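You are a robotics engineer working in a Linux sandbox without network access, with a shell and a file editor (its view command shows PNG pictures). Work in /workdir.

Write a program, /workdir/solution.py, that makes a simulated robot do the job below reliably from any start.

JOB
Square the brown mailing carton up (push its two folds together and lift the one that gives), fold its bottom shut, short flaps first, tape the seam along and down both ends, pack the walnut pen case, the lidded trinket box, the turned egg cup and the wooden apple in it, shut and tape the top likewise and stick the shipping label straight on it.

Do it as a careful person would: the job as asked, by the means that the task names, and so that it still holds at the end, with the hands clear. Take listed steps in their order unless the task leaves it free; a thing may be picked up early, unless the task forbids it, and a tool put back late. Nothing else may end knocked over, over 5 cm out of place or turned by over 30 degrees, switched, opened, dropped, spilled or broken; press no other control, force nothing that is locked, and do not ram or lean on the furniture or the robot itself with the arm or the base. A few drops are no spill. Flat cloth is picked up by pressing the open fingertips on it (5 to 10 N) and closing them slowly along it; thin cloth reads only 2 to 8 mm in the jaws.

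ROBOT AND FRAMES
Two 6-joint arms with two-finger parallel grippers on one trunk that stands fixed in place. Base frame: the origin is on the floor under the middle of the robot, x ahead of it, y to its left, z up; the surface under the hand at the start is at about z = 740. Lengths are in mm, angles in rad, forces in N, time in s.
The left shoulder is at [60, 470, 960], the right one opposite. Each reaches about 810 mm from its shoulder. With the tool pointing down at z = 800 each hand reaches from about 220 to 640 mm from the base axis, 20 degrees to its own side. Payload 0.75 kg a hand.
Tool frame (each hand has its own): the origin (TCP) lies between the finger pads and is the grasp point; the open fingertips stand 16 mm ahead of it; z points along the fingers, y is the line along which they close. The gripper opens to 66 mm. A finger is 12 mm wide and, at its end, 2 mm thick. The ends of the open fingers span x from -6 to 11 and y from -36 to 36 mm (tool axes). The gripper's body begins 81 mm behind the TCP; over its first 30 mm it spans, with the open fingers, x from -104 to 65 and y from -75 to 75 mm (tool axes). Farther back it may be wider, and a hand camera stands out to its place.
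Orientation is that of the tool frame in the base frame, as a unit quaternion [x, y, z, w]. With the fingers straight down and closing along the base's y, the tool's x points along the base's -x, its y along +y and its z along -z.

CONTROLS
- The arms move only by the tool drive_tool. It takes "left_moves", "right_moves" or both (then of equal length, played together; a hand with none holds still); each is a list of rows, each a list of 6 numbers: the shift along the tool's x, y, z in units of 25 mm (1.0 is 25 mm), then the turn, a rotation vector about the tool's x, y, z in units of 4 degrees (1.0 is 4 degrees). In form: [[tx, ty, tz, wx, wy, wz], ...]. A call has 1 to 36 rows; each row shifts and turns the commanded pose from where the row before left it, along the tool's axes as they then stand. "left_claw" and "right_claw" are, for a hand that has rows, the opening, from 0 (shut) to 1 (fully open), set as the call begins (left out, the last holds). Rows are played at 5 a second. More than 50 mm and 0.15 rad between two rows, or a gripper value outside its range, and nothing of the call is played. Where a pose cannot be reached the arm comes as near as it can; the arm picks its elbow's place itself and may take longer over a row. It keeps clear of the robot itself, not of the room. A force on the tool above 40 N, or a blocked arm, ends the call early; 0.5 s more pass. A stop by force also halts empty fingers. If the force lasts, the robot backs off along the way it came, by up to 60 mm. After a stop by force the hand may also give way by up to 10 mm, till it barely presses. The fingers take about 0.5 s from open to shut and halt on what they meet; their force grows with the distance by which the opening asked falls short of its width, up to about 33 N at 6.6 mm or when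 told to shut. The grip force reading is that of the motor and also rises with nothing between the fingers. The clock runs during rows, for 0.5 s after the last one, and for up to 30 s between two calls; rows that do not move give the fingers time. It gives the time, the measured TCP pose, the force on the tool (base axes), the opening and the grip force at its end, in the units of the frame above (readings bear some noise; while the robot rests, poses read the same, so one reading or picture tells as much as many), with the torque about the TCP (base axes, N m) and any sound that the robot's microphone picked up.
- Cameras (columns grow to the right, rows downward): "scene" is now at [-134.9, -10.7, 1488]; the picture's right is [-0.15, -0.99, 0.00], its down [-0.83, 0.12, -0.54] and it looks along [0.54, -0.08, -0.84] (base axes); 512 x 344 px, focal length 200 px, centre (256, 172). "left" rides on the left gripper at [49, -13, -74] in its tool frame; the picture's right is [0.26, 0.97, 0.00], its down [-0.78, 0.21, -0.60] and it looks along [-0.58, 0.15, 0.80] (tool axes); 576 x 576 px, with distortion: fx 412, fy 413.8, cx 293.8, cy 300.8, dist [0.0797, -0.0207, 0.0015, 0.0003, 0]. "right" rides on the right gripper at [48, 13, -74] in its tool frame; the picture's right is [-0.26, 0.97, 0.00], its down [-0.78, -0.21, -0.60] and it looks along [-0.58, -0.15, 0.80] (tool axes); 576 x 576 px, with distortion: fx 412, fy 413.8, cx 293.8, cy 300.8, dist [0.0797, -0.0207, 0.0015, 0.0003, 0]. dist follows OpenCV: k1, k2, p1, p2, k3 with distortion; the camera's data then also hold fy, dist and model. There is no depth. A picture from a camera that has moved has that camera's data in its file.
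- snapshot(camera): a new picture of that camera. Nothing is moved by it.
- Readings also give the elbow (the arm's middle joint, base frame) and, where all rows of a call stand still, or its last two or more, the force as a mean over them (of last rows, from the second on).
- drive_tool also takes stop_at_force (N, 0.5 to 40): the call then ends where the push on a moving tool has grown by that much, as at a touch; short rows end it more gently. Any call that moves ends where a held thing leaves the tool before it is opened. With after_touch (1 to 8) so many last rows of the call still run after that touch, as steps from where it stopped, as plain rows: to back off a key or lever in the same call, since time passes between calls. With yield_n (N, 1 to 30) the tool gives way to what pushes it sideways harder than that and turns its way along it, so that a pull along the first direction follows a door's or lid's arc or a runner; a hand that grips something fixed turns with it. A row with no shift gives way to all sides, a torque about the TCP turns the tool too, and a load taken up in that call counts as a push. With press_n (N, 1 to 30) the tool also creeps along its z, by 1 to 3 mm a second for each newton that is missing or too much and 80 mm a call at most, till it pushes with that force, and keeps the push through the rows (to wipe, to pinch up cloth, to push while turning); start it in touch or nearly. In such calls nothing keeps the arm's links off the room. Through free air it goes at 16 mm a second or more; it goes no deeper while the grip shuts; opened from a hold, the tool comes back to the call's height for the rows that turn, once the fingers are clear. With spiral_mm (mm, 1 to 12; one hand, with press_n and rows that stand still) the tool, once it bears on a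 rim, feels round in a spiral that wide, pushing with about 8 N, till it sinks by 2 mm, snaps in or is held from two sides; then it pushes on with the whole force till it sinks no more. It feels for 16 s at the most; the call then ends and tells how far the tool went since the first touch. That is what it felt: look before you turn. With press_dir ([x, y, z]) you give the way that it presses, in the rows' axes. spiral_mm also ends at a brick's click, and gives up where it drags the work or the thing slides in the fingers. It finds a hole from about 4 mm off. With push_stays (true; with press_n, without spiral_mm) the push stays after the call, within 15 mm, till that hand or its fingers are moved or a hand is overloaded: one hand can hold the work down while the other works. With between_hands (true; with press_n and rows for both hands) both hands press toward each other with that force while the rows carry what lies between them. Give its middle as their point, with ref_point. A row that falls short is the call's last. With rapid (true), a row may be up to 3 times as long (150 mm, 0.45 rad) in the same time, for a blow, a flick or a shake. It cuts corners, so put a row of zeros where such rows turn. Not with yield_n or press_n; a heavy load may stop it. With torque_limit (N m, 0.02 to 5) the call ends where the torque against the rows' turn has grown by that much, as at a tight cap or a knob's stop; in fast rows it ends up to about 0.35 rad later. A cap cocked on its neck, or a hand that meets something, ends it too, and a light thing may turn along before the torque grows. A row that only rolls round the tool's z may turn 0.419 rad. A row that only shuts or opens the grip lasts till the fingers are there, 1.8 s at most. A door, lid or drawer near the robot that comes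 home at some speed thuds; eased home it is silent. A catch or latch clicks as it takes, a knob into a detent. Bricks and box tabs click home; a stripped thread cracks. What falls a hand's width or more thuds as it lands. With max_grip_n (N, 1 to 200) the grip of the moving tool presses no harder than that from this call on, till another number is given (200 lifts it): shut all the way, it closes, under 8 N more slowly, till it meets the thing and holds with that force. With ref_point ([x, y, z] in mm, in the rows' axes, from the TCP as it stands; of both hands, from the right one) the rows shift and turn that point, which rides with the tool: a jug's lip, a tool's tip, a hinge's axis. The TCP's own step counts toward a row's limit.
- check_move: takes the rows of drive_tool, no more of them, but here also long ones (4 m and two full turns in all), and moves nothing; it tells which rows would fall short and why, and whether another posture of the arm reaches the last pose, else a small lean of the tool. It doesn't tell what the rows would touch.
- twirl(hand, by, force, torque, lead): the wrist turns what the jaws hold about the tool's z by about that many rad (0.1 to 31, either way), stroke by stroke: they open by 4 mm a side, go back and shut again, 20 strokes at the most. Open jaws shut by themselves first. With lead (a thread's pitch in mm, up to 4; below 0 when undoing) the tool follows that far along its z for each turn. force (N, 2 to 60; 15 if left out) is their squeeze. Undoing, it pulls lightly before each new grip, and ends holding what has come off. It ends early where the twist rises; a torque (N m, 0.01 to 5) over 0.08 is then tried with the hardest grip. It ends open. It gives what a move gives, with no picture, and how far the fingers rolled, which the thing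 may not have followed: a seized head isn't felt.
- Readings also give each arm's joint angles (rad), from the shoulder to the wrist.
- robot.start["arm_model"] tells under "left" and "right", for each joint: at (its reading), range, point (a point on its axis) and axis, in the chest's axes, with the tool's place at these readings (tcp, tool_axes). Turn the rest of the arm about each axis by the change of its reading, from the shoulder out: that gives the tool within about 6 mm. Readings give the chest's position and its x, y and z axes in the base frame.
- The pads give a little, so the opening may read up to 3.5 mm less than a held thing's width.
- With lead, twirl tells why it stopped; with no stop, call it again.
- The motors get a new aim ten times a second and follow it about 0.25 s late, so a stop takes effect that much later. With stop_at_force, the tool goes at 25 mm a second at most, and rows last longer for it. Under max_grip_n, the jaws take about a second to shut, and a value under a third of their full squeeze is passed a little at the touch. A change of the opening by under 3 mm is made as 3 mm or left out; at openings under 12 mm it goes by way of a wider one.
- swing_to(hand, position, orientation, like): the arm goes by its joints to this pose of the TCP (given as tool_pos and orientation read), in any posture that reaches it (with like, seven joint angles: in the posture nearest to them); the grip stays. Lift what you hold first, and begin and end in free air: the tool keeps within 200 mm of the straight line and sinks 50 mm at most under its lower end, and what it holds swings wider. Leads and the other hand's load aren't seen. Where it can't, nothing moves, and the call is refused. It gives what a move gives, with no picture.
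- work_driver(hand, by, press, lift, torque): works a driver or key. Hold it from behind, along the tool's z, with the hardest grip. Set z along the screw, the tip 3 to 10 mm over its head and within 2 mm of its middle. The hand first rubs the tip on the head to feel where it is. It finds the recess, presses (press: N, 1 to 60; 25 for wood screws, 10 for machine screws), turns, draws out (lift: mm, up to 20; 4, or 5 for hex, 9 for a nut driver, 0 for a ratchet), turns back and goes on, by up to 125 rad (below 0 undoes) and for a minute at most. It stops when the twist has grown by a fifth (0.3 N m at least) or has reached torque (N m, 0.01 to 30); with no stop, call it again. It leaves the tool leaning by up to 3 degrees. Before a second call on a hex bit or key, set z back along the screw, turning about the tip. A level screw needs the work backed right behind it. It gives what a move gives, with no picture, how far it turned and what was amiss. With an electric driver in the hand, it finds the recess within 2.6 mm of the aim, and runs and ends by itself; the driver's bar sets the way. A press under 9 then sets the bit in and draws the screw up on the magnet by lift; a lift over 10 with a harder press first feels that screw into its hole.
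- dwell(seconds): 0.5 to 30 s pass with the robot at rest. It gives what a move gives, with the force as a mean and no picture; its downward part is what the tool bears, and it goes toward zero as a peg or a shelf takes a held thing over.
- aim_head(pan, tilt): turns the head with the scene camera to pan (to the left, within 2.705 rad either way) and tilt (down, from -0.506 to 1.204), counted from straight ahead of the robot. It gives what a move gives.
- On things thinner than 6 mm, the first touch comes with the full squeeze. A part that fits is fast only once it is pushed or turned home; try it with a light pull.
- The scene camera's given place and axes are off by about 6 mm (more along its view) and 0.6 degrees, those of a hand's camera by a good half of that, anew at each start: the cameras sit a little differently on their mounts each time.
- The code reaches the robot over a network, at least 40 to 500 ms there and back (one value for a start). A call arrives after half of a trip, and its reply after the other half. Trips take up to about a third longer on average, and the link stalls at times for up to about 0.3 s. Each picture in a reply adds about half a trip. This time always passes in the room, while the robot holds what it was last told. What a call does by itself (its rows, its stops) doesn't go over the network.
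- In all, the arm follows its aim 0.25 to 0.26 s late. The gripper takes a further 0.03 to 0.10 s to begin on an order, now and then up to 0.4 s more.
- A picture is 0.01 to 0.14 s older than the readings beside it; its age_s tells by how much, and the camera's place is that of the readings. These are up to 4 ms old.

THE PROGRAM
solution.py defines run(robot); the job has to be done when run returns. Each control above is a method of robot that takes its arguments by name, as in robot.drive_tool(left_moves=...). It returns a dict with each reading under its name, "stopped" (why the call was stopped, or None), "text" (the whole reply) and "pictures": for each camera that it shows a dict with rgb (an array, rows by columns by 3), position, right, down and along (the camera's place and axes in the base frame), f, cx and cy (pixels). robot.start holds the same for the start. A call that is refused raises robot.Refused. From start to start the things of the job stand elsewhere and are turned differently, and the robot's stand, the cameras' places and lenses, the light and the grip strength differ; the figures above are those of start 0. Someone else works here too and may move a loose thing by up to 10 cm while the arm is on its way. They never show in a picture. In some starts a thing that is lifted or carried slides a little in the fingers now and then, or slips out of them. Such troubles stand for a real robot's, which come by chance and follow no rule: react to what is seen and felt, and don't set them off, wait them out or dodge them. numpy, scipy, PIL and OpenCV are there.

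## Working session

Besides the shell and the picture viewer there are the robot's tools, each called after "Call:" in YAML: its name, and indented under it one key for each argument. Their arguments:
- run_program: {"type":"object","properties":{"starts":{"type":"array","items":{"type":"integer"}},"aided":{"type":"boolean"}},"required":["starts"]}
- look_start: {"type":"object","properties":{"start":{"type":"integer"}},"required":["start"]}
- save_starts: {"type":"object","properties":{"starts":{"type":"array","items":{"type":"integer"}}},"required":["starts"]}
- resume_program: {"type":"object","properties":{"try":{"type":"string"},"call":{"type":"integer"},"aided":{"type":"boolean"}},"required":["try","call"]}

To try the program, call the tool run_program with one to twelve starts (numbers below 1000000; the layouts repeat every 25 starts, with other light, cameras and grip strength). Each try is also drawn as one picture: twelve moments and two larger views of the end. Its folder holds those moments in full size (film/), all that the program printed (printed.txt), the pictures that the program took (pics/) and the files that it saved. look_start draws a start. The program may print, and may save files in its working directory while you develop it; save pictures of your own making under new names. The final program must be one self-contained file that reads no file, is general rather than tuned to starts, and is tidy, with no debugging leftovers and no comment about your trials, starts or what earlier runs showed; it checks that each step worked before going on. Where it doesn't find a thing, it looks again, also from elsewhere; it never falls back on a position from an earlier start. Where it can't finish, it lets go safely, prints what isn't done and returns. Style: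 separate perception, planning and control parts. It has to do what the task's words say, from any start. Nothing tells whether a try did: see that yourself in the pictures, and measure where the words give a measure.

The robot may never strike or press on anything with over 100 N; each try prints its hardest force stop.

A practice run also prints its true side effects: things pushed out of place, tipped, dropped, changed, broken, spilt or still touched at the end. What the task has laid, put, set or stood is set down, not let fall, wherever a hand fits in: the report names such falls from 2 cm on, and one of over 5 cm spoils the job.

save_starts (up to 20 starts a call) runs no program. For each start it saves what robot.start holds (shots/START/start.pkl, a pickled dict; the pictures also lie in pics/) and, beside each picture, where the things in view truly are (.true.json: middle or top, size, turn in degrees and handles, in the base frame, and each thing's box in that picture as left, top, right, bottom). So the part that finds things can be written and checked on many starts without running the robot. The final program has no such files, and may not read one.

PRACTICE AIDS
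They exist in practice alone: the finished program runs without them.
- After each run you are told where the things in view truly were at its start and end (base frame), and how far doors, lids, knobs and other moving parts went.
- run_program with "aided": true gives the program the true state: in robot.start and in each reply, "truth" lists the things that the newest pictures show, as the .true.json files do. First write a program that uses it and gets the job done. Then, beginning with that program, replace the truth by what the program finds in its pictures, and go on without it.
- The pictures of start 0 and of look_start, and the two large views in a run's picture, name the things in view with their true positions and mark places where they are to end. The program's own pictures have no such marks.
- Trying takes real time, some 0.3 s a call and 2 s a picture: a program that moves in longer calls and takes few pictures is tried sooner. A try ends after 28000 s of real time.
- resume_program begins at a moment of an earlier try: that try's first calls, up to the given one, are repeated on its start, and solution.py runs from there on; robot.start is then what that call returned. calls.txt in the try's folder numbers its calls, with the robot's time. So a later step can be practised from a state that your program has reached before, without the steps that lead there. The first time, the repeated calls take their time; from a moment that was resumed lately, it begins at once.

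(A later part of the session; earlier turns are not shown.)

Call:
run_program:
  starts: [165,173,174,175,176,177,178,179,180,181,182,183]
  aided: true

```text
start 165: the program ran to its end; ended at 1795 s after 1028 calls; force stops 0; side effects: none; picture: runs/096_start165/film.png
truly, at the start (base frame, mm): brown mailing carton middle [389.0, -119.0, 742.0], turned -100.0 degrees; walnut pen case middle [632.0, -67.0, 753.0], turned 45.0 degrees; brown mailing carton inside top [345.0, -112.0, 813.0], turned -100.0 degrees; lidded trinket box middle [305.0, 83.0, 761.0], turned -91.0 degrees; turned egg cup middle [392.0, 207.0, 761.0], turned 84.0 degrees; wooden apple middle [407.0, 108.0, 760.0], turned -54.0 degrees; shipping label middle [584.0, 159.0, 815.0], turned -98.0 degrees; brown mailing carton left wall middle [395.0, -84.0, 748.0], turned to 2.0 degrees (shut 90.0, open 0.0); brown mailing carton back wall middle [365.0, -257.0, 751.0], turned to 178.0 degrees (shut 90.0, open 0.0); brown mailing carton front top flap middle [474.0, -134.0, 742.0], turned to 0.0 degrees (shut 90.0, open 0.0); brown mailing carton left top flap middle [476.0, -98.0, 748.0], turned to 0.0 degrees (shut 90.0, open 0.0); brown mailing carton front bottom flap middle [304.0, -105.0, 742.0], turned to 0.0 degrees (shut 90.0, open 0.0); brown mailing carton left bottom flap middle [314.0, -71.0, 748.0], turned to 0.0 degrees (shut 90.0, open 0.0); brown mailing carton back top flap middle [451.0, -272.0, 751.0], turned to 0.0 degrees (shut 90.0, open 0.0); brown mailing carton back bottom flap middle [280.0, -242.0, 751.0], turned to 0.0 degrees (shut 90.0, open 0.0); label feeder middle [616.0, 154.0, 777.0], turned -98.0 degrees
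truly, at the end (base frame, mm): brown mailing carton middle [434.0, -33.0, 792.0], turned -49.0 degrees; shipping label middle [405.0, -58.0, 845.0], turned -139.0 degrees
truly, parts that move: brown mailing carton left wall turns from 90 (shut) to 0 (open) degrees: 2 at the start, 2 to 135 on the way, 90.1 at the end; brown mailing carton back wall turns from 90 (shut) to 0 (open) degrees: 178 at the start, 45 to 178 on the way, 89.9 at the end; brown mailing carton front top flap turns from 90 (shut) to 0 (open) degrees: 0 at the start, -116.7 to 90.3 on the way, 90.2 at the end; brown mailing carton left top flap turns from 90 (shut) to 0 (open) degrees: 0 at the start, 0 to 102.5 on the way, 89.9 at the end; brown mailing carton front bottom flap turns from 90 (shut) to 0 (open) degrees: 0 at the start, -0.7 to 90.3 on the way, 90 at the end; brown mailing carton left bottom flap turns from 90 (shut) to 0 (open) degrees: 0 at the start, 0 to 97.7 on the way, 89.7 at the end; brown mailing carton back top flap turns from 90 (shut) to 0 (open) degrees: 0 at the start, -122.1 to 90.3 on the way, 90.2 at the end; brown mailing carton back bottom flap turns from 90 (shut) to 0 (open) degrees: 0 at the start, -0.6 to 90.3 on the way, 90.1 at the end
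Trouble with the step 'pack the pen case': the pen case has been moved.
failed at call 597
ended at call 1028

start 173: the program ran to its end; ended at 1651 s after 960 calls; force stops 0; side effects: none; picture: runs/096_start173/film.png
truly, at the start (base frame, mm): brown mailing carton middle [400.0, -140.0, 742.0], turned -101.0 degrees; walnut pen case middle [620.0, -290.0, 753.0], turned -16.0 degrees; brown mailing carton inside top [356.0, -131.0, 813.0], turned -101.0 degrees; lidded trinket box middle [632.0, -124.0, 761.0], turned -3.0 degrees; turned egg cup middle [409.0, 117.0, 761.0], turned -37.0 degrees; wooden apple middle [458.0, 30.0, 760.0], turned -166.0 degrees; shipping label middle [586.0, 14.0, 815.0], turned -82.0 degrees; brown mailing carton back wall middle [373.0, -277.0, 751.0], turned to 178.0 degrees (shut 90.0, open 0.0); brown mailing carton back bottom flap middle [288.0, -260.0, 751.0], turned to 0.0 degrees (shut 90.0, open 0.0); brown mailing carton back top flap middle [457.0, -294.0, 751.0], turned to 0.0 degrees (shut 90.0, open 0.0); brown mailing carton front bottom flap middle [315.0, -123.0, 742.0], turned to 0.0 degrees (shut 90.0, open 0.0); brown mailing carton left wall middle [406.0, -105.0, 748.0], turned to 2.0 degrees (shut 90.0, open 0.0); brown mailing carton left bottom flap middle [326.0, -89.0, 748.0], turned to 0.0 degrees (shut 90.0, open 0.0); brown mailing carton front top flap middle [484.0, -156.0, 742.0], turned to 0.0 degrees (shut 90.0, open 0.0); brown mailing carton left top flap middle [487.0, -121.0, 748.0], turned to 0.0 degrees (shut 90.0, open 0.0); red tape gun middle [434.0, -484.0, 769.0], turned 6.0 degrees
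truly, at the end (base frame, mm): brown mailing carton middle [435.0, -28.0, 792.0], turned -47.0 degrees; shipping label middle [409.0, -54.0, 845.0], turned -137.0 degrees; red tape gun middle [434.0, -492.0, 769.0], turned 8.0 degrees
truly, parts that move: brown mailing carton back wall turns from 90 (shut) to 0 (open) degrees: 178 at the start, 45 to 178 on the way, 89.8 at the end; brown mailing carton back bottom flap turns from 90 (shut) to 0 (open) degrees: 0 at the start, -0.6 to 90.3 on the way, 90.1 at the end; brown mailing carton back top flap turns from 90 (shut) to 0 (open) degrees: 0 at the start, -123.6 to 90.3 on the way, 90.2 at the end; brown mailing carton front bottom flap turns from 90 (shut) to 0 (open) degrees: 0 at the start, -1.1 to 90.3 on the way, 90 at the end; brown mailing carton left wall turns from 90 (shut) to 0 (open) degrees: 2 at the start, 2 to 135 on the way, 90.2 at the end; brown mailing carton left bottom flap turns from 90 (shut) to 0 (open) degrees: 0 at the start, -0.2 to 95.9 on the way, 89.7 at the end; brown mailing carton front top flap turns from 90 (shut) to 0 (open) degrees: 0 at the start, -115.7 to 90.3 on the way, 90.2 at the end; brown mailing carton left top flap turns from 90 (shut) to 0 (open) degrees: 0 at the start, 0 to 104.3 on the way, 89.9 at the end
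ended at call 960

start 174: the program ran to its end; ended at 1725 s after 1024 calls; force stops 0; side effects: none; picture: runs/096_start174/film.png
truly, at the start (base frame, mm): brown mailing carton middle [405.0, -150.0, 742.0], turned -90.0 degrees; walnut pen case middle [633.0, -77.0, 753.0], turned 52.0 degrees; brown mailing carton inside top [360.0, -150.0, 813.0], turned -90.0 degrees; lidded trinket box middle [394.0, 9.0, 761.0], turned 79.0 degrees; turned egg cup middle [520.0, 84.0, 761.0], turned -163.0 degrees; wooden apple middle [394.0, 119.0, 760.0], turned 101.0 degrees; shipping label middle [598.0, 80.0, 815.0], turned -90.0 degrees; brown mailing carton left bottom flap middle [323.0, -115.0, 748.0], turned to 0.0 degrees (shut 90.0, open 0.0); brown mailing carton front bottom flap middle [319.0, -150.0, 742.0], turned to 0.0 degrees (shut 90.0, open 0.0); brown mailing carton left wall middle [405.0, -115.0, 748.0], turned to 2.0 degrees (shut 90.0, open 0.0); brown mailing carton back bottom flap middle [319.0, -290.0, 751.0], turned to 0.0 degrees (shut 90.0, open 0.0); brown mailing carton back wall middle [405.0, -290.0, 751.0], turned to 178.0 degrees (shut 90.0, open 0.0); brown mailing carton left top flap middle [487.0, -115.0, 748.0], turned to 0.0 degrees (shut 90.0, open 0.0); brown mailing carton front top flap middle [491.0, -150.0, 742.0], turned to 0.0 degrees (shut 90.0, open 0.0); brown mailing carton back top flap middle [491.0, -290.0, 751.0], turned to 0.0 degrees (shut 90.0, open 0.0); vane hub middle [650.0, 565.0, 753.0], turned -90.0 degrees
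truly, at the end (base frame, mm): brown mailing carton middle [434.0, -29.0, 792.0], turned -48.0 degrees; shipping label middle [407.0, -53.0, 845.0], turned -137.0 degrees; red tape gun middle [437.0, -531.0, 769.0], turned 9.0 degrees
truly, parts that move: brown mailing carton left bottom flap turns from 90 (shut) to 0 (open) degrees: 0 at the start, 0 to 96.2 on the way, 89.7 at the end; brown mailing carton front bottom flap turns from 90 (shut) to 0 (open) degrees: 0 at the start, -2.3 to 90.3 on the way, 90 at the end; brown mailing carton left wall turns from 90 (shut) to 0 (open) degrees: 2 at the start, 2 to 135 on the way, 89.9 at the end; brown mailing carton back bottom flap turns from 90 (shut) to 0 (open) degrees: 0 at the start, -1.1 to 90.3 on the way, 90 at the end; brown mailing carton back wall turns from 90 (shut) to 0 (open) degrees: 178 at the start, 45 to 178 on the way, 90.1 at the end; brown mailing carton left top flap turns from 90 (shut) to 0 (open) degrees: 0 at the start, 0 to 100.8 on the way, 89.9 at the end; brown mailing carton front top flap turns from 90 (shut) to 0 (open) degrees: 0 at the start, -116.9 to 90.3 on the way, 90.3 at the end; brown mailing carton back top flap turns from 90 (shut) to 0 (open) degrees: 0 at the start, -121.1 to 90.3 on the way, 90.2 at the end
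Trouble with the step 'pack the trinket box': a move was stopped (stopped in row 5 (right hand): the held thing left the tool; the commanded pose is now the measured one).
failed at call 598
ended at call 1024

start 175: the program ran to its end; ended at 1943 s after 1038 calls; force stops 0; side effects: none; picture: runs/096_start175/film.png
truly, at the start (base frame, mm): walnut pen case middle [636.0, -228.0, 753.0], turned 27.0 degrees; brown mailing carton inside top [409.0, -170.0, 813.0], turned -115.0 degrees; lidded trinket box middle [300.0, 0.0, 761.0], turned -50.0 degrees; turned egg cup middle [515.0, -1.0, 761.0], turned 166.0 degrees; wooden apple middle [427.0, 49.0, 760.0], turned -76.0 degrees; shipping label middle [596.0, 50.0, 815.0], turned -96.0 degrees; brown mailing carton left bottom flap middle [389.0, -123.0, 748.0], turned to 0.0 degrees (shut 90.0, open 0.0); brown mailing carton back top flap middle [468.0, -353.0, 751.0], turned to 0.0 degrees (shut 90.0, open 0.0); brown mailing carton back wall middle [390.0, -316.0, 751.0], turned to 178.0 degrees (shut 90.0, open 0.0); brown mailing carton front bottom flap middle [371.0, -153.0, 742.0], turned to 0.0 degrees (shut 90.0, open 0.0); brown mailing carton back bottom flap middle [312.0, -280.0, 751.0], turned to 0.0 degrees (shut 90.0, open 0.0); brown mailing carton left wall middle [464.0, -157.0, 748.0], turned to 2.0 degrees (shut 90.0, open 0.0); brown mailing carton front top flap middle [527.0, -226.0, 742.0], turned to 0.0 degrees (shut 90.0, open 0.0); label feeder middle [629.0, 46.0, 777.0], turned -96.0 degrees; red tape gun middle [526.0, -545.0, 769.0], turned 10.0 degrees; brown mailing carton left top flap middle [539.0, -192.0, 748.0], turned to 0.0 degrees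 (shut 90.0, open 0.0)
truly, at the end (base frame, mm): brown mailing carton middle [439.0, -26.0, 792.0], turned -48.0 degrees; shipping label middle [415.0, -47.0, 845.0], turned -138.0 degrees
truly, parts that move: brown mailing carton left bottom flap turns from 90 (shut) to 0 (open) degrees: 0 at the start, -0.2 to 98.1 on the way, 89.7 at the end; brown mailing carton back top flap turns from 90 (shut) to 0 (open) degrees: 0 at the start, -121.5 to 90.3 on the way, 90.2 at the end; brown mailing carton back wall turns from 90 (shut) to 0 (open) degrees: 178 at the start, 45 to 178 on the way, 90.4 at the end; brown mailing carton front bottom flap turns from 90 (shut) to 0 (open) degrees: 0 at the start, -1.7 to 90.4 on the way, 90 at the end; brown mailing carton back bottom flap turns from 90 (shut) to 0 (open) degrees: 0 at the start, -3 to 90.3 on the way, 90.1 at the end; brown mailing carton left wall turns from 90 (shut) to 0 (open) degrees: 2 at the start, 2 to 135 on the way, 89.6 at the end; brown mailing carton front top flap turns from 90 (shut) to 0 (open) degrees: 0 at the start, -116.7 to 90.3 on the way, 90.2 at the end; brown mailing carton left top flap turns from 90 (shut) to 0 (open) degrees: 0 at the start, 0 to 101.7 on the way, 89.9 at the end
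Trouble with the step 'make room': the pen case has been moved.
failed at call 55
Trouble with the step 'pack the apple': a move was stopped (stopped in row 3 (right hand): the held thing left the tool; the commanded pose is now the measured one).
failed at call 692
ended at call 1038

start 176: the program ran to its end; ended at 2005 s after 1179 calls; force stops 0; side effects: none; picture: runs/096_start176/film.png
truly, at the start (base frame, mm): brown mailing carton middle [393.0, -180.0, 742.0], turned -66.0 degrees; walnut pen case middle [486.0, 64.0, 753.0], turned -18.0 degrees; brown mailing carton inside top [352.0, -198.0, 813.0], turned -66.0 degrees; lidded trinket box middle [303.0, 81.0, 761.0], turned -113.0 degrees; turned egg cup middle [611.0, -52.0, 761.0], turned 85.0 degrees; wooden apple middle [428.0, 153.0, 760.0], turned -6.0 degrees; shipping label middle [649.0, 85.0, 815.0], turned -80.0 degrees; brown mailing carton left wall middle [379.0, -148.0, 748.0], turned to 2.0 degrees (shut 90.0, open 0.0); brown mailing carton left bottom flap middle [304.0, -182.0, 748.0], turned to 0.0 degrees (shut 90.0, open 0.0); brown mailing carton front bottom flap middle [314.0, -215.0, 742.0], turned to 0.0 degrees (shut 90.0, open 0.0); brown mailing carton left top flap middle [454.0, -115.0, 748.0], turned to 0.0 degrees (shut 90.0, open 0.0); brown mailing carton front top flap middle [472.0, -145.0, 742.0], turned to 0.0 degrees (shut 90.0, open 0.0); brown mailing carton back wall middle [450.0, -308.0, 751.0], turned to 178.0 degrees (shut 90.0, open 0.0); brown mailing carton back bottom flap middle [371.0, -343.0, 751.0], turned to 0.0 degrees (shut 90.0, open 0.0); brown mailing carton back top flap middle [529.0, -273.0, 751.0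], turned to 0.0 degrees (shut 90.0, open 0.0); red tape gun middle [477.0, -533.0, 769.0], turned -2.0 degrees
truly, at the end (base frame, mm): brown mailing carton middle [431.0, -28.0, 792.0], turned -48.0 degrees; shipping label middle [402.0, -52.0, 845.0], turned -138.0 degrees
truly, parts that move: brown mailing carton left wall turns from 90 (shut) to 0 (open) degrees: 2 at the start, 2 to 135 on the way, 90.2 at the end; brown mailing carton left bottom flap turns from 90 (shut) to 0 (open) degrees: 0 at the start, 0 to 97.7 on the way, 89.7 at the end; brown mailing carton front bottom flap turns from 90 (shut) to 0 (open) degrees: 0 at the start, 0 to 90.3 on the way, 90 at the end; brown mailing carton left top flap turns from 90 (shut) to 0 (open) degrees: 0 at the start, 0 to 101 on the way, 89.9 at the end; brown mailing carton front top flap turns from 90 (shut) to 0 (open) degrees: 0 at the start, -117.5 to 90.3 on the way, 90.2 at the end; brown mailing carton back wall turns from 90 (shut) to 0 (open) degrees: 178 at the start, 45 to 178 on the way, 89.8 at the end; brown mailing carton back bottom flap turns from 90 (shut) to 0 (open) degrees: 0 at the start, 0 to 90.3 on the way, 90.1 at the end; brown mailing carton back top flap turns from 90 (shut) to 0 (open) degrees: 0 at the start, -122.1 to 90.4 on the way, 90.2 at the end
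Trouble with the step 'tape the top': the tape gun has slid in the fingers.
failed at call 946
ended at call 1179

start 177: the program ran to its end; ended at 2037 s after 1057 calls; force stops 0; side effects: none; picture: runs/096_start177/film.png
truly, at the start (base frame, mm): brown mailing carton middle [427.0, -62.0, 742.0], turned -106.0 degrees; walnut pen case middle [642.0, -150.0, 753.0], turned -83.0 degrees; brown mailing carton inside top [384.0, -50.0, 813.0], turned -106.0 degrees; lidded trinket box middle [454.0, 193.0, 761.0], turned 31.0 degrees; turned egg cup middle [445.0, 114.0, 761.0], turned 172.0 degrees; wooden apple middle [282.0, 46.0, 760.0], turned -121.0 degrees; shipping label middle [599.0, 88.0, 815.0], turned -76.0 degrees; brown mailing carton back bottom flap middle [305.0, -172.0, 751.0], turned to 0.0 degrees (shut 90.0, open 0.0); brown mailing carton back wall middle [388.0, -197.0, 751.0], turned to 178.0 degrees (shut 90.0, open 0.0); brown mailing carton front bottom flap middle [344.0, -38.0, 742.0], turned to 0.0 degrees (shut 90.0, open 0.0); brown mailing carton left bottom flap middle [358.0, -6.0, 748.0], turned to 0.0 degrees (shut 90.0, open 0.0); brown mailing carton left wall middle [437.0, -29.0, 748.0], turned to 2.0 degrees (shut 90.0, open 0.0); brown mailing carton back top flap middle [471.0, -221.0, 751.0], turned to 0.0 degrees (shut 90.0, open 0.0); brown mailing carton front top flap middle [510.0, -87.0, 742.0], turned to 0.0 degrees (shut 90.0, open 0.0); brown mailing carton left top flap middle [516.0, -52.0, 748.0], turned to 0.0 degrees (shut 90.0, open 0.0); label feeder middle [631.0, 96.0, 777.0], turned -76.0 degrees
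truly, at the end (base frame, mm): brown mailing carton middle [433.0, -31.0, 792.0], turned -49.0 degrees; shipping label middle [404.0, -54.0, 845.0], turned -139.0 degrees; red tape gun middle [433.0, -523.0, 769.0], turned -1.0 degrees
truly, parts that move: brown mailing carton back bottom flap turns from 90 (shut) to 0 (open) degrees: 0 at the start, -1.5 to 90.3 on the way, 90 at the end; brown mailing carton back wall turns from 90 (shut) to 0 (open) degrees: 178 at the start, 45 to 178 on the way, 90.1 at the end; brown mailing carton front bottom flap turns from 90 (shut) to 0 (open) degrees: 0 at the start, -2.6 to 90.3 on the way, 90 at the end; brown mailing carton left bottom flap turns from 90 (shut) to 0 (open) degrees: 0 at the start, -0.2 to 100.3 on the way, 89.7 at the end; brown mailing carton left wall turns from 90 (shut) to 0 (open) degrees: 2 at the start, 2 to 135 on the way, 89.9 at the end; brown mailing carton back top flap turns from 90 (shut) to 0 (open) degrees: 0 at the start, -122.3 to 90.3 on the way, 90.2 at the end; brown mailing carton front top flap turns from 90 (shut) to 0 (open) degrees: 0 at the start, -115.9 to 90.3 on the way, 90.2 at the end; brown mailing carton left top flap turns from 90 (shut) to 0 (open) degrees: 0 at the start, 0 to 101.5 on the way, 89.9 at the end
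ended at call 1057

start 178: the program ran to its end; ended at 1931 s after 1093 calls; force stops 0; side effects: none; picture: runs/096_start178/film.png
truly, at the start (base frame, mm): brown mailing carton middle [357.0, -112.0, 742.0], turned -61.0 degrees; walnut pen case middle [577.0, -130.0, 753.0], turned -55.0 degrees; brown mailing carton inside top [317.0, -133.0, 813.0], turned -61.0 degrees; lidded trinket box middle [305.0, 161.0, 761.0], turned 131.0 degrees; turned egg cup middle [545.0, -10.0, 761.0], turned -87.0 degrees; wooden apple middle [452.0, 149.0, 760.0], turned 133.0 degrees; shipping label middle [580.0, 135.0, 815.0], turned -84.0 degrees; brown mailing carton back wall middle [424.0, -235.0, 751.0], turned to 178.0 degrees (shut 90.0, open 0.0); brown mailing carton back bottom flap middle [348.0, -276.0, 751.0], turned to 0.0 degrees (shut 90.0, open 0.0); brown mailing carton left wall middle [340.0, -81.0, 748.0], turned to 2.0 degrees (shut 90.0, open 0.0); brown mailing carton front bottom flap middle [281.0, -153.0, 742.0], turned to 0.0 degrees (shut 90.0, open 0.0); brown mailing carton left bottom flap middle [267.0, -121.0, 748.0], turned to 0.0 degrees (shut 90.0, open 0.0); brown mailing carton back top flap middle [499.0, -193.0, 751.0], turned to 0.0 degrees (shut 90.0, open 0.0); brown mailing carton front top flap middle [432.0, -70.0, 742.0], turned to 0.0 degrees (shut 90.0, open 0.0); brown mailing carton left top flap middle [412.0, -41.0, 748.0], turned to 0.0 degrees (shut 90.0, open 0.0); red tape gun middle [465.0, -439.0, 769.0], turned 29.0 degrees
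truly, at the end (base frame, mm): brown mailing carton middle [427.0, -26.0, 792.0], turned -47.0 degrees; shipping label middle [401.0, -52.0, 845.0], turned -137.0 degrees
truly, parts that move: brown mailing carton back wall turns from 90 (shut) to 0 (open) degrees: 178 at the start, 45 to 178 on the way, 89.9 at the end; brown mailing carton back bottom flap turns from 90 (shut) to 0 (open) degrees: 0 at the start, -0.1 to 90.3 on the way, 90.1 at the end; brown mailing carton left wall turns from 90 (shut) to 0 (open) degrees: 2 at the start, 2 to 135 on the way, 90.1 at the end; brown mailing carton front bottom flap turns from 90 (shut) to 0 (open) degrees: 0 at the start, -0.1 to 90.3 on the way, 90 at the end; brown mailing carton left bottom flap turns from 90 (shut) to 0 (open) degrees: 0 at the start, 0 to 99.7 on the way, 89.7 at the end; brown mailing carton back top flap turns from 90 (shut) to 0 (open) degrees: 0 at the start, -123.2 to 90.4 on the way, 90.2 at the end; brown mailing carton front top flap turns from 90 (shut) to 0 (open) degrees: 0 at the start, -116.3 to 90.3 on the way, 90.2 at the end; brown mailing carton left top flap turns from 90 (shut) to 0 (open) degrees: 0 at the start, 0 to 101.9 on the way, 89.9 at the end
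Trouble with the step 'make room': a move was stopped (stopped in row 1 (left hand): the held thing left the tool; the commanded pose is now the measured one).
failed at call 206
Trouble with the step 'pack the trinket box': a move was stopped (stopped in row 5 (right hand): the held thing left the tool; the commanded pose is now the measured one).
failed at call 693
ended at call 1093

start 179: the program ran to its end; ended at 1746 s after 1006 calls; force stops 0; side effects: none; picture: runs/096_start179/film.png
truly, at the start (base frame, mm): walnut pen case middle [667.0, -227.0, 753.0], turned -71.0 degrees; brown mailing carton inside top [360.0, -150.0, 813.0], turned -90.0 degrees; lidded trinket box middle [514.0, 12.0, 761.0], turned -66.0 degrees; turned egg cup middle [420.0, 12.0, 761.0], turned 89.0 degrees; wooden apple middle [360.0, 170.0, 760.0], turned -154.0 degrees; shipping label middle [598.0, 80.0, 815.0], turned -90.0 degrees; brown mailing carton back wall middle [405.0, -290.0, 751.0], turned to 178.0 degrees (shut 90.0, open 0.0); brown mailing carton back top flap middle [491.0, -290.0, 751.0], turned to 0.0 degrees (shut 90.0, open 0.0); brown mailing carton back bottom flap middle [319.0, -290.0, 751.0], turned to 0.0 degrees (shut 90.0, open 0.0); brown mailing carton front top flap middle [491.0, -150.0, 742.0], turned to 0.0 degrees (shut 90.0, open 0.0); brown mailing carton left wall middle [405.0, -115.0, 748.0], turned to 2.0 degrees (shut 90.0, open 0.0); brown mailing carton front bottom flap middle [319.0, -150.0, 742.0], turned to 0.0 degrees (shut 90.0, open 0.0); brown mailing carton left top flap middle [487.0, -115.0, 748.0], turned to 0.0 degrees (shut 90.0, open 0.0); red tape gun middle [434.0, -526.0,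 769.0], turned 10.0 degrees; brown mailing carton left bottom flap middle [323.0, -115.0, 748.0], turned to 0.0 degrees (shut 90.0, open 0.0); vane hub middle [650.0, 565.0, 753.0], turned -90.0 degrees
truly, at the end (base frame, mm): brown mailing carton middle [431.0, -38.0, 792.0], turned -48.0 degrees; shipping label middle [408.0, -67.0, 845.0], turned -138.0 degrees; red tape gun middle [437.0, -528.0, 769.0], turned 9.0 degrees
truly, parts that move: brown mailing carton back wall turns from 90 (shut) to 0 (open) degrees: 178 at the start, 45 to 178 on the way, 92.5 at the end; brown mailing carton back top flap turns from 90 (shut) to 0 (open) degrees: 0 at the start, -121.1 to 90.3 on the way, 90.2 at the end; brown mailing carton back bottom flap turns from 90 (shut) to 0 (open) degrees: 0 at the start, -0.9 to 90.3 on the way, 90.1 at the end; brown mailing carton front top flap turns from 90 (shut) to 0 (open) degrees: 0 at the start, -119 to 90.3 on the way, 90.3 at the end; brown mailing carton left wall turns from 90 (shut) to 0 (open) degrees: 2 at the start, 2 to 135 on the way, 87.5 at the end; brown mailing carton front bottom flap turns from 90 (shut) to 0 (open) degrees: 0 at the start, -3.2 to 90.4 on the way, 90 at the end; brown mailing carton left top flap turns from 90 (shut) to 0 (open) degrees: 0 at the start, 0 to 107.2 on the way, 89.9 at the end; brown mailing carton left bottom flap turns from 90 (shut) to 0 (open) degrees: 0 at the start, 0 to 100.1 on the way, 89.7 at the end
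ended at call 1006

start 180: the program ran to its end; ended at 1853 s after 1049 calls; force stops 0; side effects: none; picture: runs/096_start180/film.png
truly, at the start (base frame, mm): walnut pen case middle [604.0, -166.0, 753.0], turned 149.0 degrees; brown mailing carton inside top [356.0, -195.0, 813.0], turned -92.0 degrees; lidded trinket box middle [313.0, 18.0, 761.0], turned -132.0 degrees; turned egg cup middle [569.0, 111.0, 761.0], turned -31.0 degrees; wooden apple middle [409.0, 2.0, 760.0], turned -87.0 degrees; shipping label middle [560.0, 2.0, 815.0], turned -90.0 degrees; brown mailing carton back bottom flap middle [310.0, -333.0, 751.0], turned to 0.0 degrees (shut 90.0, open 0.0); brown mailing carton back wall middle [396.0, -336.0, 751.0], turned to 178.0 degrees (shut 90.0, open 0.0); brown mailing carton front bottom flap middle [314.0, -193.0, 742.0], turned to 0.0 degrees (shut 90.0, open 0.0); brown mailing carton left bottom flap middle [319.0, -158.0, 748.0], turned to 0.0 degrees (shut 90.0, open 0.0); brown mailing carton left wall middle [402.0, -161.0, 748.0], turned to 2.0 degrees (shut 90.0, open 0.0); brown mailing carton back top flap middle [483.0, -338.0, 751.0], turned to 0.0 degrees (shut 90.0, open 0.0); brown mailing carton front top flap middle [487.0, -198.0, 742.0], turned to 0.0 degrees (shut 90.0, open 0.0); brown mailing carton left top flap middle [484.0, -163.0, 748.0], turned to 0.0 degrees (shut 90.0, open 0.0); red tape gun middle [382.0, -587.0, 769.0], turned 12.0 degrees; vane hub middle [600.0, 515.0, 753.0], turned -90.0 degrees
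truly, at the end (base frame, mm): brown mailing carton middle [427.0, -30.0, 792.0], turned -48.0 degrees; shipping label middle [397.0, -56.0, 845.0], turned -137.0 degrees; red tape gun middle [383.0, -586.0, 769.0], turned 12.0 degrees
truly, parts that move: brown mailing carton back bottom flap turns from 90 (shut) to 0 (open) degrees: 0 at the start, 0 to 90.3 on the way, 90.1 at the end; brown mailing carton back wall turns from 90 (shut) to 0 (open) degrees: 178 at the start, 45 to 178 on the way, 89.9 at the end; brown mailing carton front bottom flap turns from 90 (shut) to 0 (open) degrees: 0 at the start, 0 to 90.3 on the way, 89.9 at the end; brown mailing carton left bottom flap turns from 90 (shut) to 0 (open) degrees: 0 at the start, -0.8 to 97.1 on the way, 89.7 at the end; brown mailing carton left wall turns from 90 (shut) to 0 (open) degrees: 2 at the start, 2 to 135 on the way, 90.1 at the end; brown mailing carton back top flap turns from 90 (shut) to 0 (open) degrees: 0 at the start, -122.7 to 90.3 on the way, 90.2 at the end; brown mailing carton front top flap turns from 90 (shut) to 0 (open) degrees: 0 at the start, -107.9 to 90.3 on the way, 90.2 at the end; brown mailing carton left top flap turns from 90 (shut) to 0 (open) degrees: 0 at the start, 0 to 102.6 on the way, 89.9 at the end
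Trouble with the step 'make room': the apple has been moved.
failed at call 78
ended at call 1049

start 181: the program ran to its end; ended at 2117 s after 1259 calls; force stops 0; side effects: none; picture: runs/096_start181/film.png
truly, at the start (base frame, mm): brown mailing carton middle [405.0, -150.0, 742.0], turned -90.0 degrees; walnut pen case middle [634.0, -157.0, 753.0], turned -132.0 degrees; brown mailing carton inside top [360.0, -150.0, 813.0], turned -90.0 degrees; lidded trinket box middle [290.0, 33.0, 761.0], turned 28.0 degrees; turned egg cup middle [325.0, 128.0, 761.0], turned 39.0 degrees; wooden apple middle [458.0, 154.0, 760.0], turned 101.0 degrees; shipping label middle [598.0, 80.0, 815.0], turned -90.0 degrees; brown mailing carton back wall middle [405.0, -290.0, 751.0], turned to 178.0 degrees (shut 90.0, open 0.0); brown mailing carton back bottom flap middle [319.0, -290.0, 751.0], turned to 0.0 degrees (shut 90.0, open 0.0); brown mailing carton back top flap middle [491.0, -290.0, 751.0], turned to 0.0 degrees (shut 90.0, open 0.0); brown mailing carton left wall middle [405.0, -115.0, 748.0], turned to 2.0 degrees (shut 90.0, open 0.0); brown mailing carton front bottom flap middle [319.0, -150.0, 742.0], turned to 0.0 degrees (shut 90.0, open 0.0); brown mailing carton front top flap middle [491.0, -150.0, 742.0], turned to 0.0 degrees (shut 90.0, open 0.0); brown mailing carton left bottom flap middle [323.0, -115.0, 748.0], turned to 0.0 degrees (shut 90.0, open 0.0); brown mailing carton left top flap middle [487.0, -115.0, 748.0], turned to 0.0 degrees (shut 90.0, open 0.0); red tape gun middle [434.0, -526.0, 769.0], turned 10.0 degrees
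truly, at the end (base frame, mm): brown mailing carton middle [335.0, -130.0, 792.0], turned 135.0 degrees; shipping label middle [412.0, -53.0, 845.0], turned -134.0 degrees; red tape gun middle [443.0, -533.0, 769.0], turned 10.0 degrees
truly, parts that move: brown mailing carton back wall turns from 90 (shut) to 0 (open) degrees: 178 at the start, 45 to 178 on the way, 90.4 at the end; brown mailing carton back bottom flap turns from 90 (shut) to 0 (open) degrees: 0 at the start, -1.7 to 90.3 on the way, 90.1 at the end; brown mailing carton back top flap turns from 90 (shut) to 0 (open) degrees: 0 at the start, -119.5 to 90.4 on the way, 90.1 at the end; brown mailing carton left wall turns from 90 (shut) to 0 (open) degrees: 2 at the start, 2 to 135 on the way, 89.6 at the end; brown mailing carton front bottom flap turns from 90 (shut) to 0 (open) degrees: 0 at the start, -2 to 90.3 on the way, 90 at the end; brown mailing carton front top flap turns from 90 (shut) to 0 (open) degrees: 0 at the start, -118.2 to 90.3 on the way, 90.1 at the end; brown mailing carton left bottom flap turns from 90 (shut) to 0 (open) degrees: 0 at the start, -0.1 to 98.6 on the way, 89.7 at the end; brown mailing carton left top flap turns from 90 (shut) to 0 (open) degrees: 0 at the start, 0 to 101.4 on the way, 89.8 at the end
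Trouble with the step 'make room': the pen case has been moved.
failed at call 124
Trouble with the step 'tape the top': the tape isn't on all of the seam.
failed at call 973
ended at call 1259

start 182: the program ran to its end; ended at 2005 s after 1096 calls; force stops 0; side effects: none; picture: runs/096_start182/film.png
truly, at the start (base frame, mm): brown mailing carton middle [392.0, -262.0, 742.0], turned -94.0 degrees; walnut pen case middle [596.0, -255.0, 753.0], turned -87.0 degrees; brown mailing carton inside top [348.0, -258.0, 813.0], turned -94.0 degrees; lidded trinket box middle [382.0, 24.0, 761.0], turned 18.0 degrees; turned egg cup middle [281.0, -94.0, 761.0], turned 19.0 degrees; wooden apple middle [401.0, -84.0, 760.0], turned -66.0 degrees; shipping label middle [554.0, -49.0, 815.0], turned -83.0 degrees; brown mailing carton back bottom flap middle [297.0, -395.0, 751.0], turned to 0.0 degrees (shut 90.0, open 0.0); brown mailing carton front bottom flap middle [306.0, -256.0, 742.0], turned to 0.0 degrees (shut 90.0, open 0.0); brown mailing carton left bottom flap middle [313.0, -221.0, 748.0], turned to 0.0 degrees (shut 90.0, open 0.0); brown mailing carton back wall middle [383.0, -401.0, 751.0], turned to 178.0 degrees (shut 90.0, open 0.0); brown mailing carton left wall middle [395.0, -227.0, 748.0], turned to 2.0 degrees (shut 90.0, open 0.0); brown mailing carton back top flap middle [469.0, -407.0, 751.0], turned to 0.0 degrees (shut 90.0, open 0.0); brown mailing carton front top flap middle [479.0, -267.0, 742.0], turned to 0.0 degrees (shut 90.0, open 0.0); brown mailing carton left top flap middle [477.0, -232.0, 748.0], turned to 0.0 degrees (shut 90.0, open 0.0); label feeder middle [587.0, -45.0, 777.0],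 turned -83.0 degrees
truly, at the end (base frame, mm): brown mailing carton middle [433.0, -30.0, 792.0], turned -46.0 degrees; shipping label middle [407.0, -59.0, 845.0], turned -136.0 degrees
truly, parts that move: brown mailing carton back bottom flap turns from 90 (shut) to 0 (open) degrees: 0 at the start, 0 to 90.3 on the way, 90 at the end; brown mailing carton front bottom flap turns from 90 (shut) to 0 (open) degrees: 0 at the start, -1.3 to 90.4 on the way, 89.9 at the end; brown mailing carton left bottom flap turns from 90 (shut) to 0 (open) degrees: 0 at the start, -0.3 to 98.5 on the way, 89.8 at the end; brown mailing carton back wall turns from 90 (shut) to 0 (open) degrees: 178 at the start, 45 to 178 on the way, 89.6 at the end; brown mailing carton left wall turns from 90 (shut) to 0 (open) degrees: 2 at the start, 2 to 135 on the way, 90.4 at the end; brown mailing carton back top flap turns from 90 (shut) to 0 (open) degrees: 0 at the start, -123.4 to 90.3 on the way, 90.2 at the end; brown mailing carton front top flap turns from 90 (shut) to 0 (open) degrees: 0 at the start, -104.6 to 90.3 on the way, 90.3 at the end; brown mailing carton left top flap turns from 90 (shut) to 0 (open) degrees: 0 at the start, 0 to 102.1 on the way, 89.9 at the end
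Trouble with the step 'fold the bottom shut': a move was stopped (out of reach).
failed at call 287
Trouble with the step 'fold the top shut': there is no room or reach to pinch the long flap.
failed at call 791
ended at call 1096

start 183: the program ran to its end; ended at 2057 s after 1270 calls; force stops 0; side effects: none; picture: runs/096_start183/film.png
truly, at the start (base frame, mm): brown mailing carton middle [381.0, -166.0, 742.0], turned -73.0 degrees; walnut pen case middle [608.0, -129.0, 753.0], turned -177.0 degrees; brown mailing carton inside top [338.0, -179.0, 813.0], turned -73.0 degrees; lidded trinket box middle [348.0, 94.0, 761.0], turned 77.0 degrees; turned egg cup middle [297.0, 12.0, 761.0], turned -122.0 degrees; wooden apple middle [465.0, 20.0, 760.0], turned 117.0 degrees; shipping label middle [610.0, 31.0, 815.0], turned -84.0 degrees; brown mailing carton back wall middle [421.0, -300.0, 751.0], turned to 178.0 degrees (shut 90.0, open 0.0); brown mailing carton left wall middle [371.0, -132.0, 748.0], turned to 2.0 degrees (shut 90.0, open 0.0); brown mailing carton back bottom flap middle [339.0, -325.0, 751.0], turned to 0.0 degrees (shut 90.0, open 0.0); brown mailing carton front bottom flap middle [298.0, -191.0, 742.0], turned to 0.0 degrees (shut 90.0, open 0.0); brown mailing carton left bottom flap middle [292.0, -156.0, 748.0], turned to 0.0 degrees (shut 90.0, open 0.0); brown mailing carton back top flap middle [504.0, -275.0, 751.0], turned to 0.0 degrees (shut 90.0, open 0.0); brown mailing carton front top flap middle [464.0, -141.0, 742.0], turned to 0.0 degrees (shut 90.0, open 0.0); brown mailing carton left top flap middle [450.0, -109.0, 748.0], turned to 0.0 degrees (shut 90.0, open 0.0); red tape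 gun middle [425.0, -500.0, 769.0], turned 13.0 degrees
truly, at the end (base frame, mm): brown mailing carton middle [429.0, -37.0, 792.0], turned -48.0 degrees; shipping label middle [398.0, -60.0, 845.0], turned -139.0 degrees; red tape gun middle [427.0, -505.0, 769.0], turned 15.0 degrees
truly, parts that move: brown mailing carton back wall turns from 90 (shut) to 0 (open) degrees: 178 at the start, 45 to 178 on the way, 90.1 at the end; brown mailing carton left wall turns from 90 (shut) to 0 (open) degrees: 2 at the start, 2 to 135 on the way, 89.9 at the end; brown mailing carton back bottom flap turns from 90 (shut) to 0 (open) degrees: 0 at the start, 0 to 90.3 on the way, 89.9 at the end; brown mailing carton front bottom flap turns from 90 (shut) to 0 (open) degrees: 0 at the start, 0 to 90.3 on the way, 90 at the end; brown mailing carton left bottom flap turns from 90 (shut) to 0 (open) degrees: 0 at the start, -0.2 to 96.9 on the way, 89.7 at the end; brown mailing carton back top flap turns from 90 (shut) to 0 (open) degrees: 0 at the start, -120.5 to 90.3 on the way, 90.2 at the end; brown mailing carton front top flap turns from 90 (shut) to 0 (open) degrees: 0 at the start, -117 to 90.3 on the way, 90.2 at the end; brown mailing carton left top flap turns from 90 (shut) to 0 (open) degrees: 0 at the start, 0 to 109.3 on the way, 89.9 at the end
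Trouble with the step 'make room': the trinket box has been moved.
failed at call 97
Trouble with the step 'fold the top shut': a hand is held up.
failed at call 765
Trouble with the step 'fold the top shut': a hand is held up.
failed at call 859
Trouble with the step 'fold the top shut': a hand is held up.
failed at call 951
ended at call 1270
```

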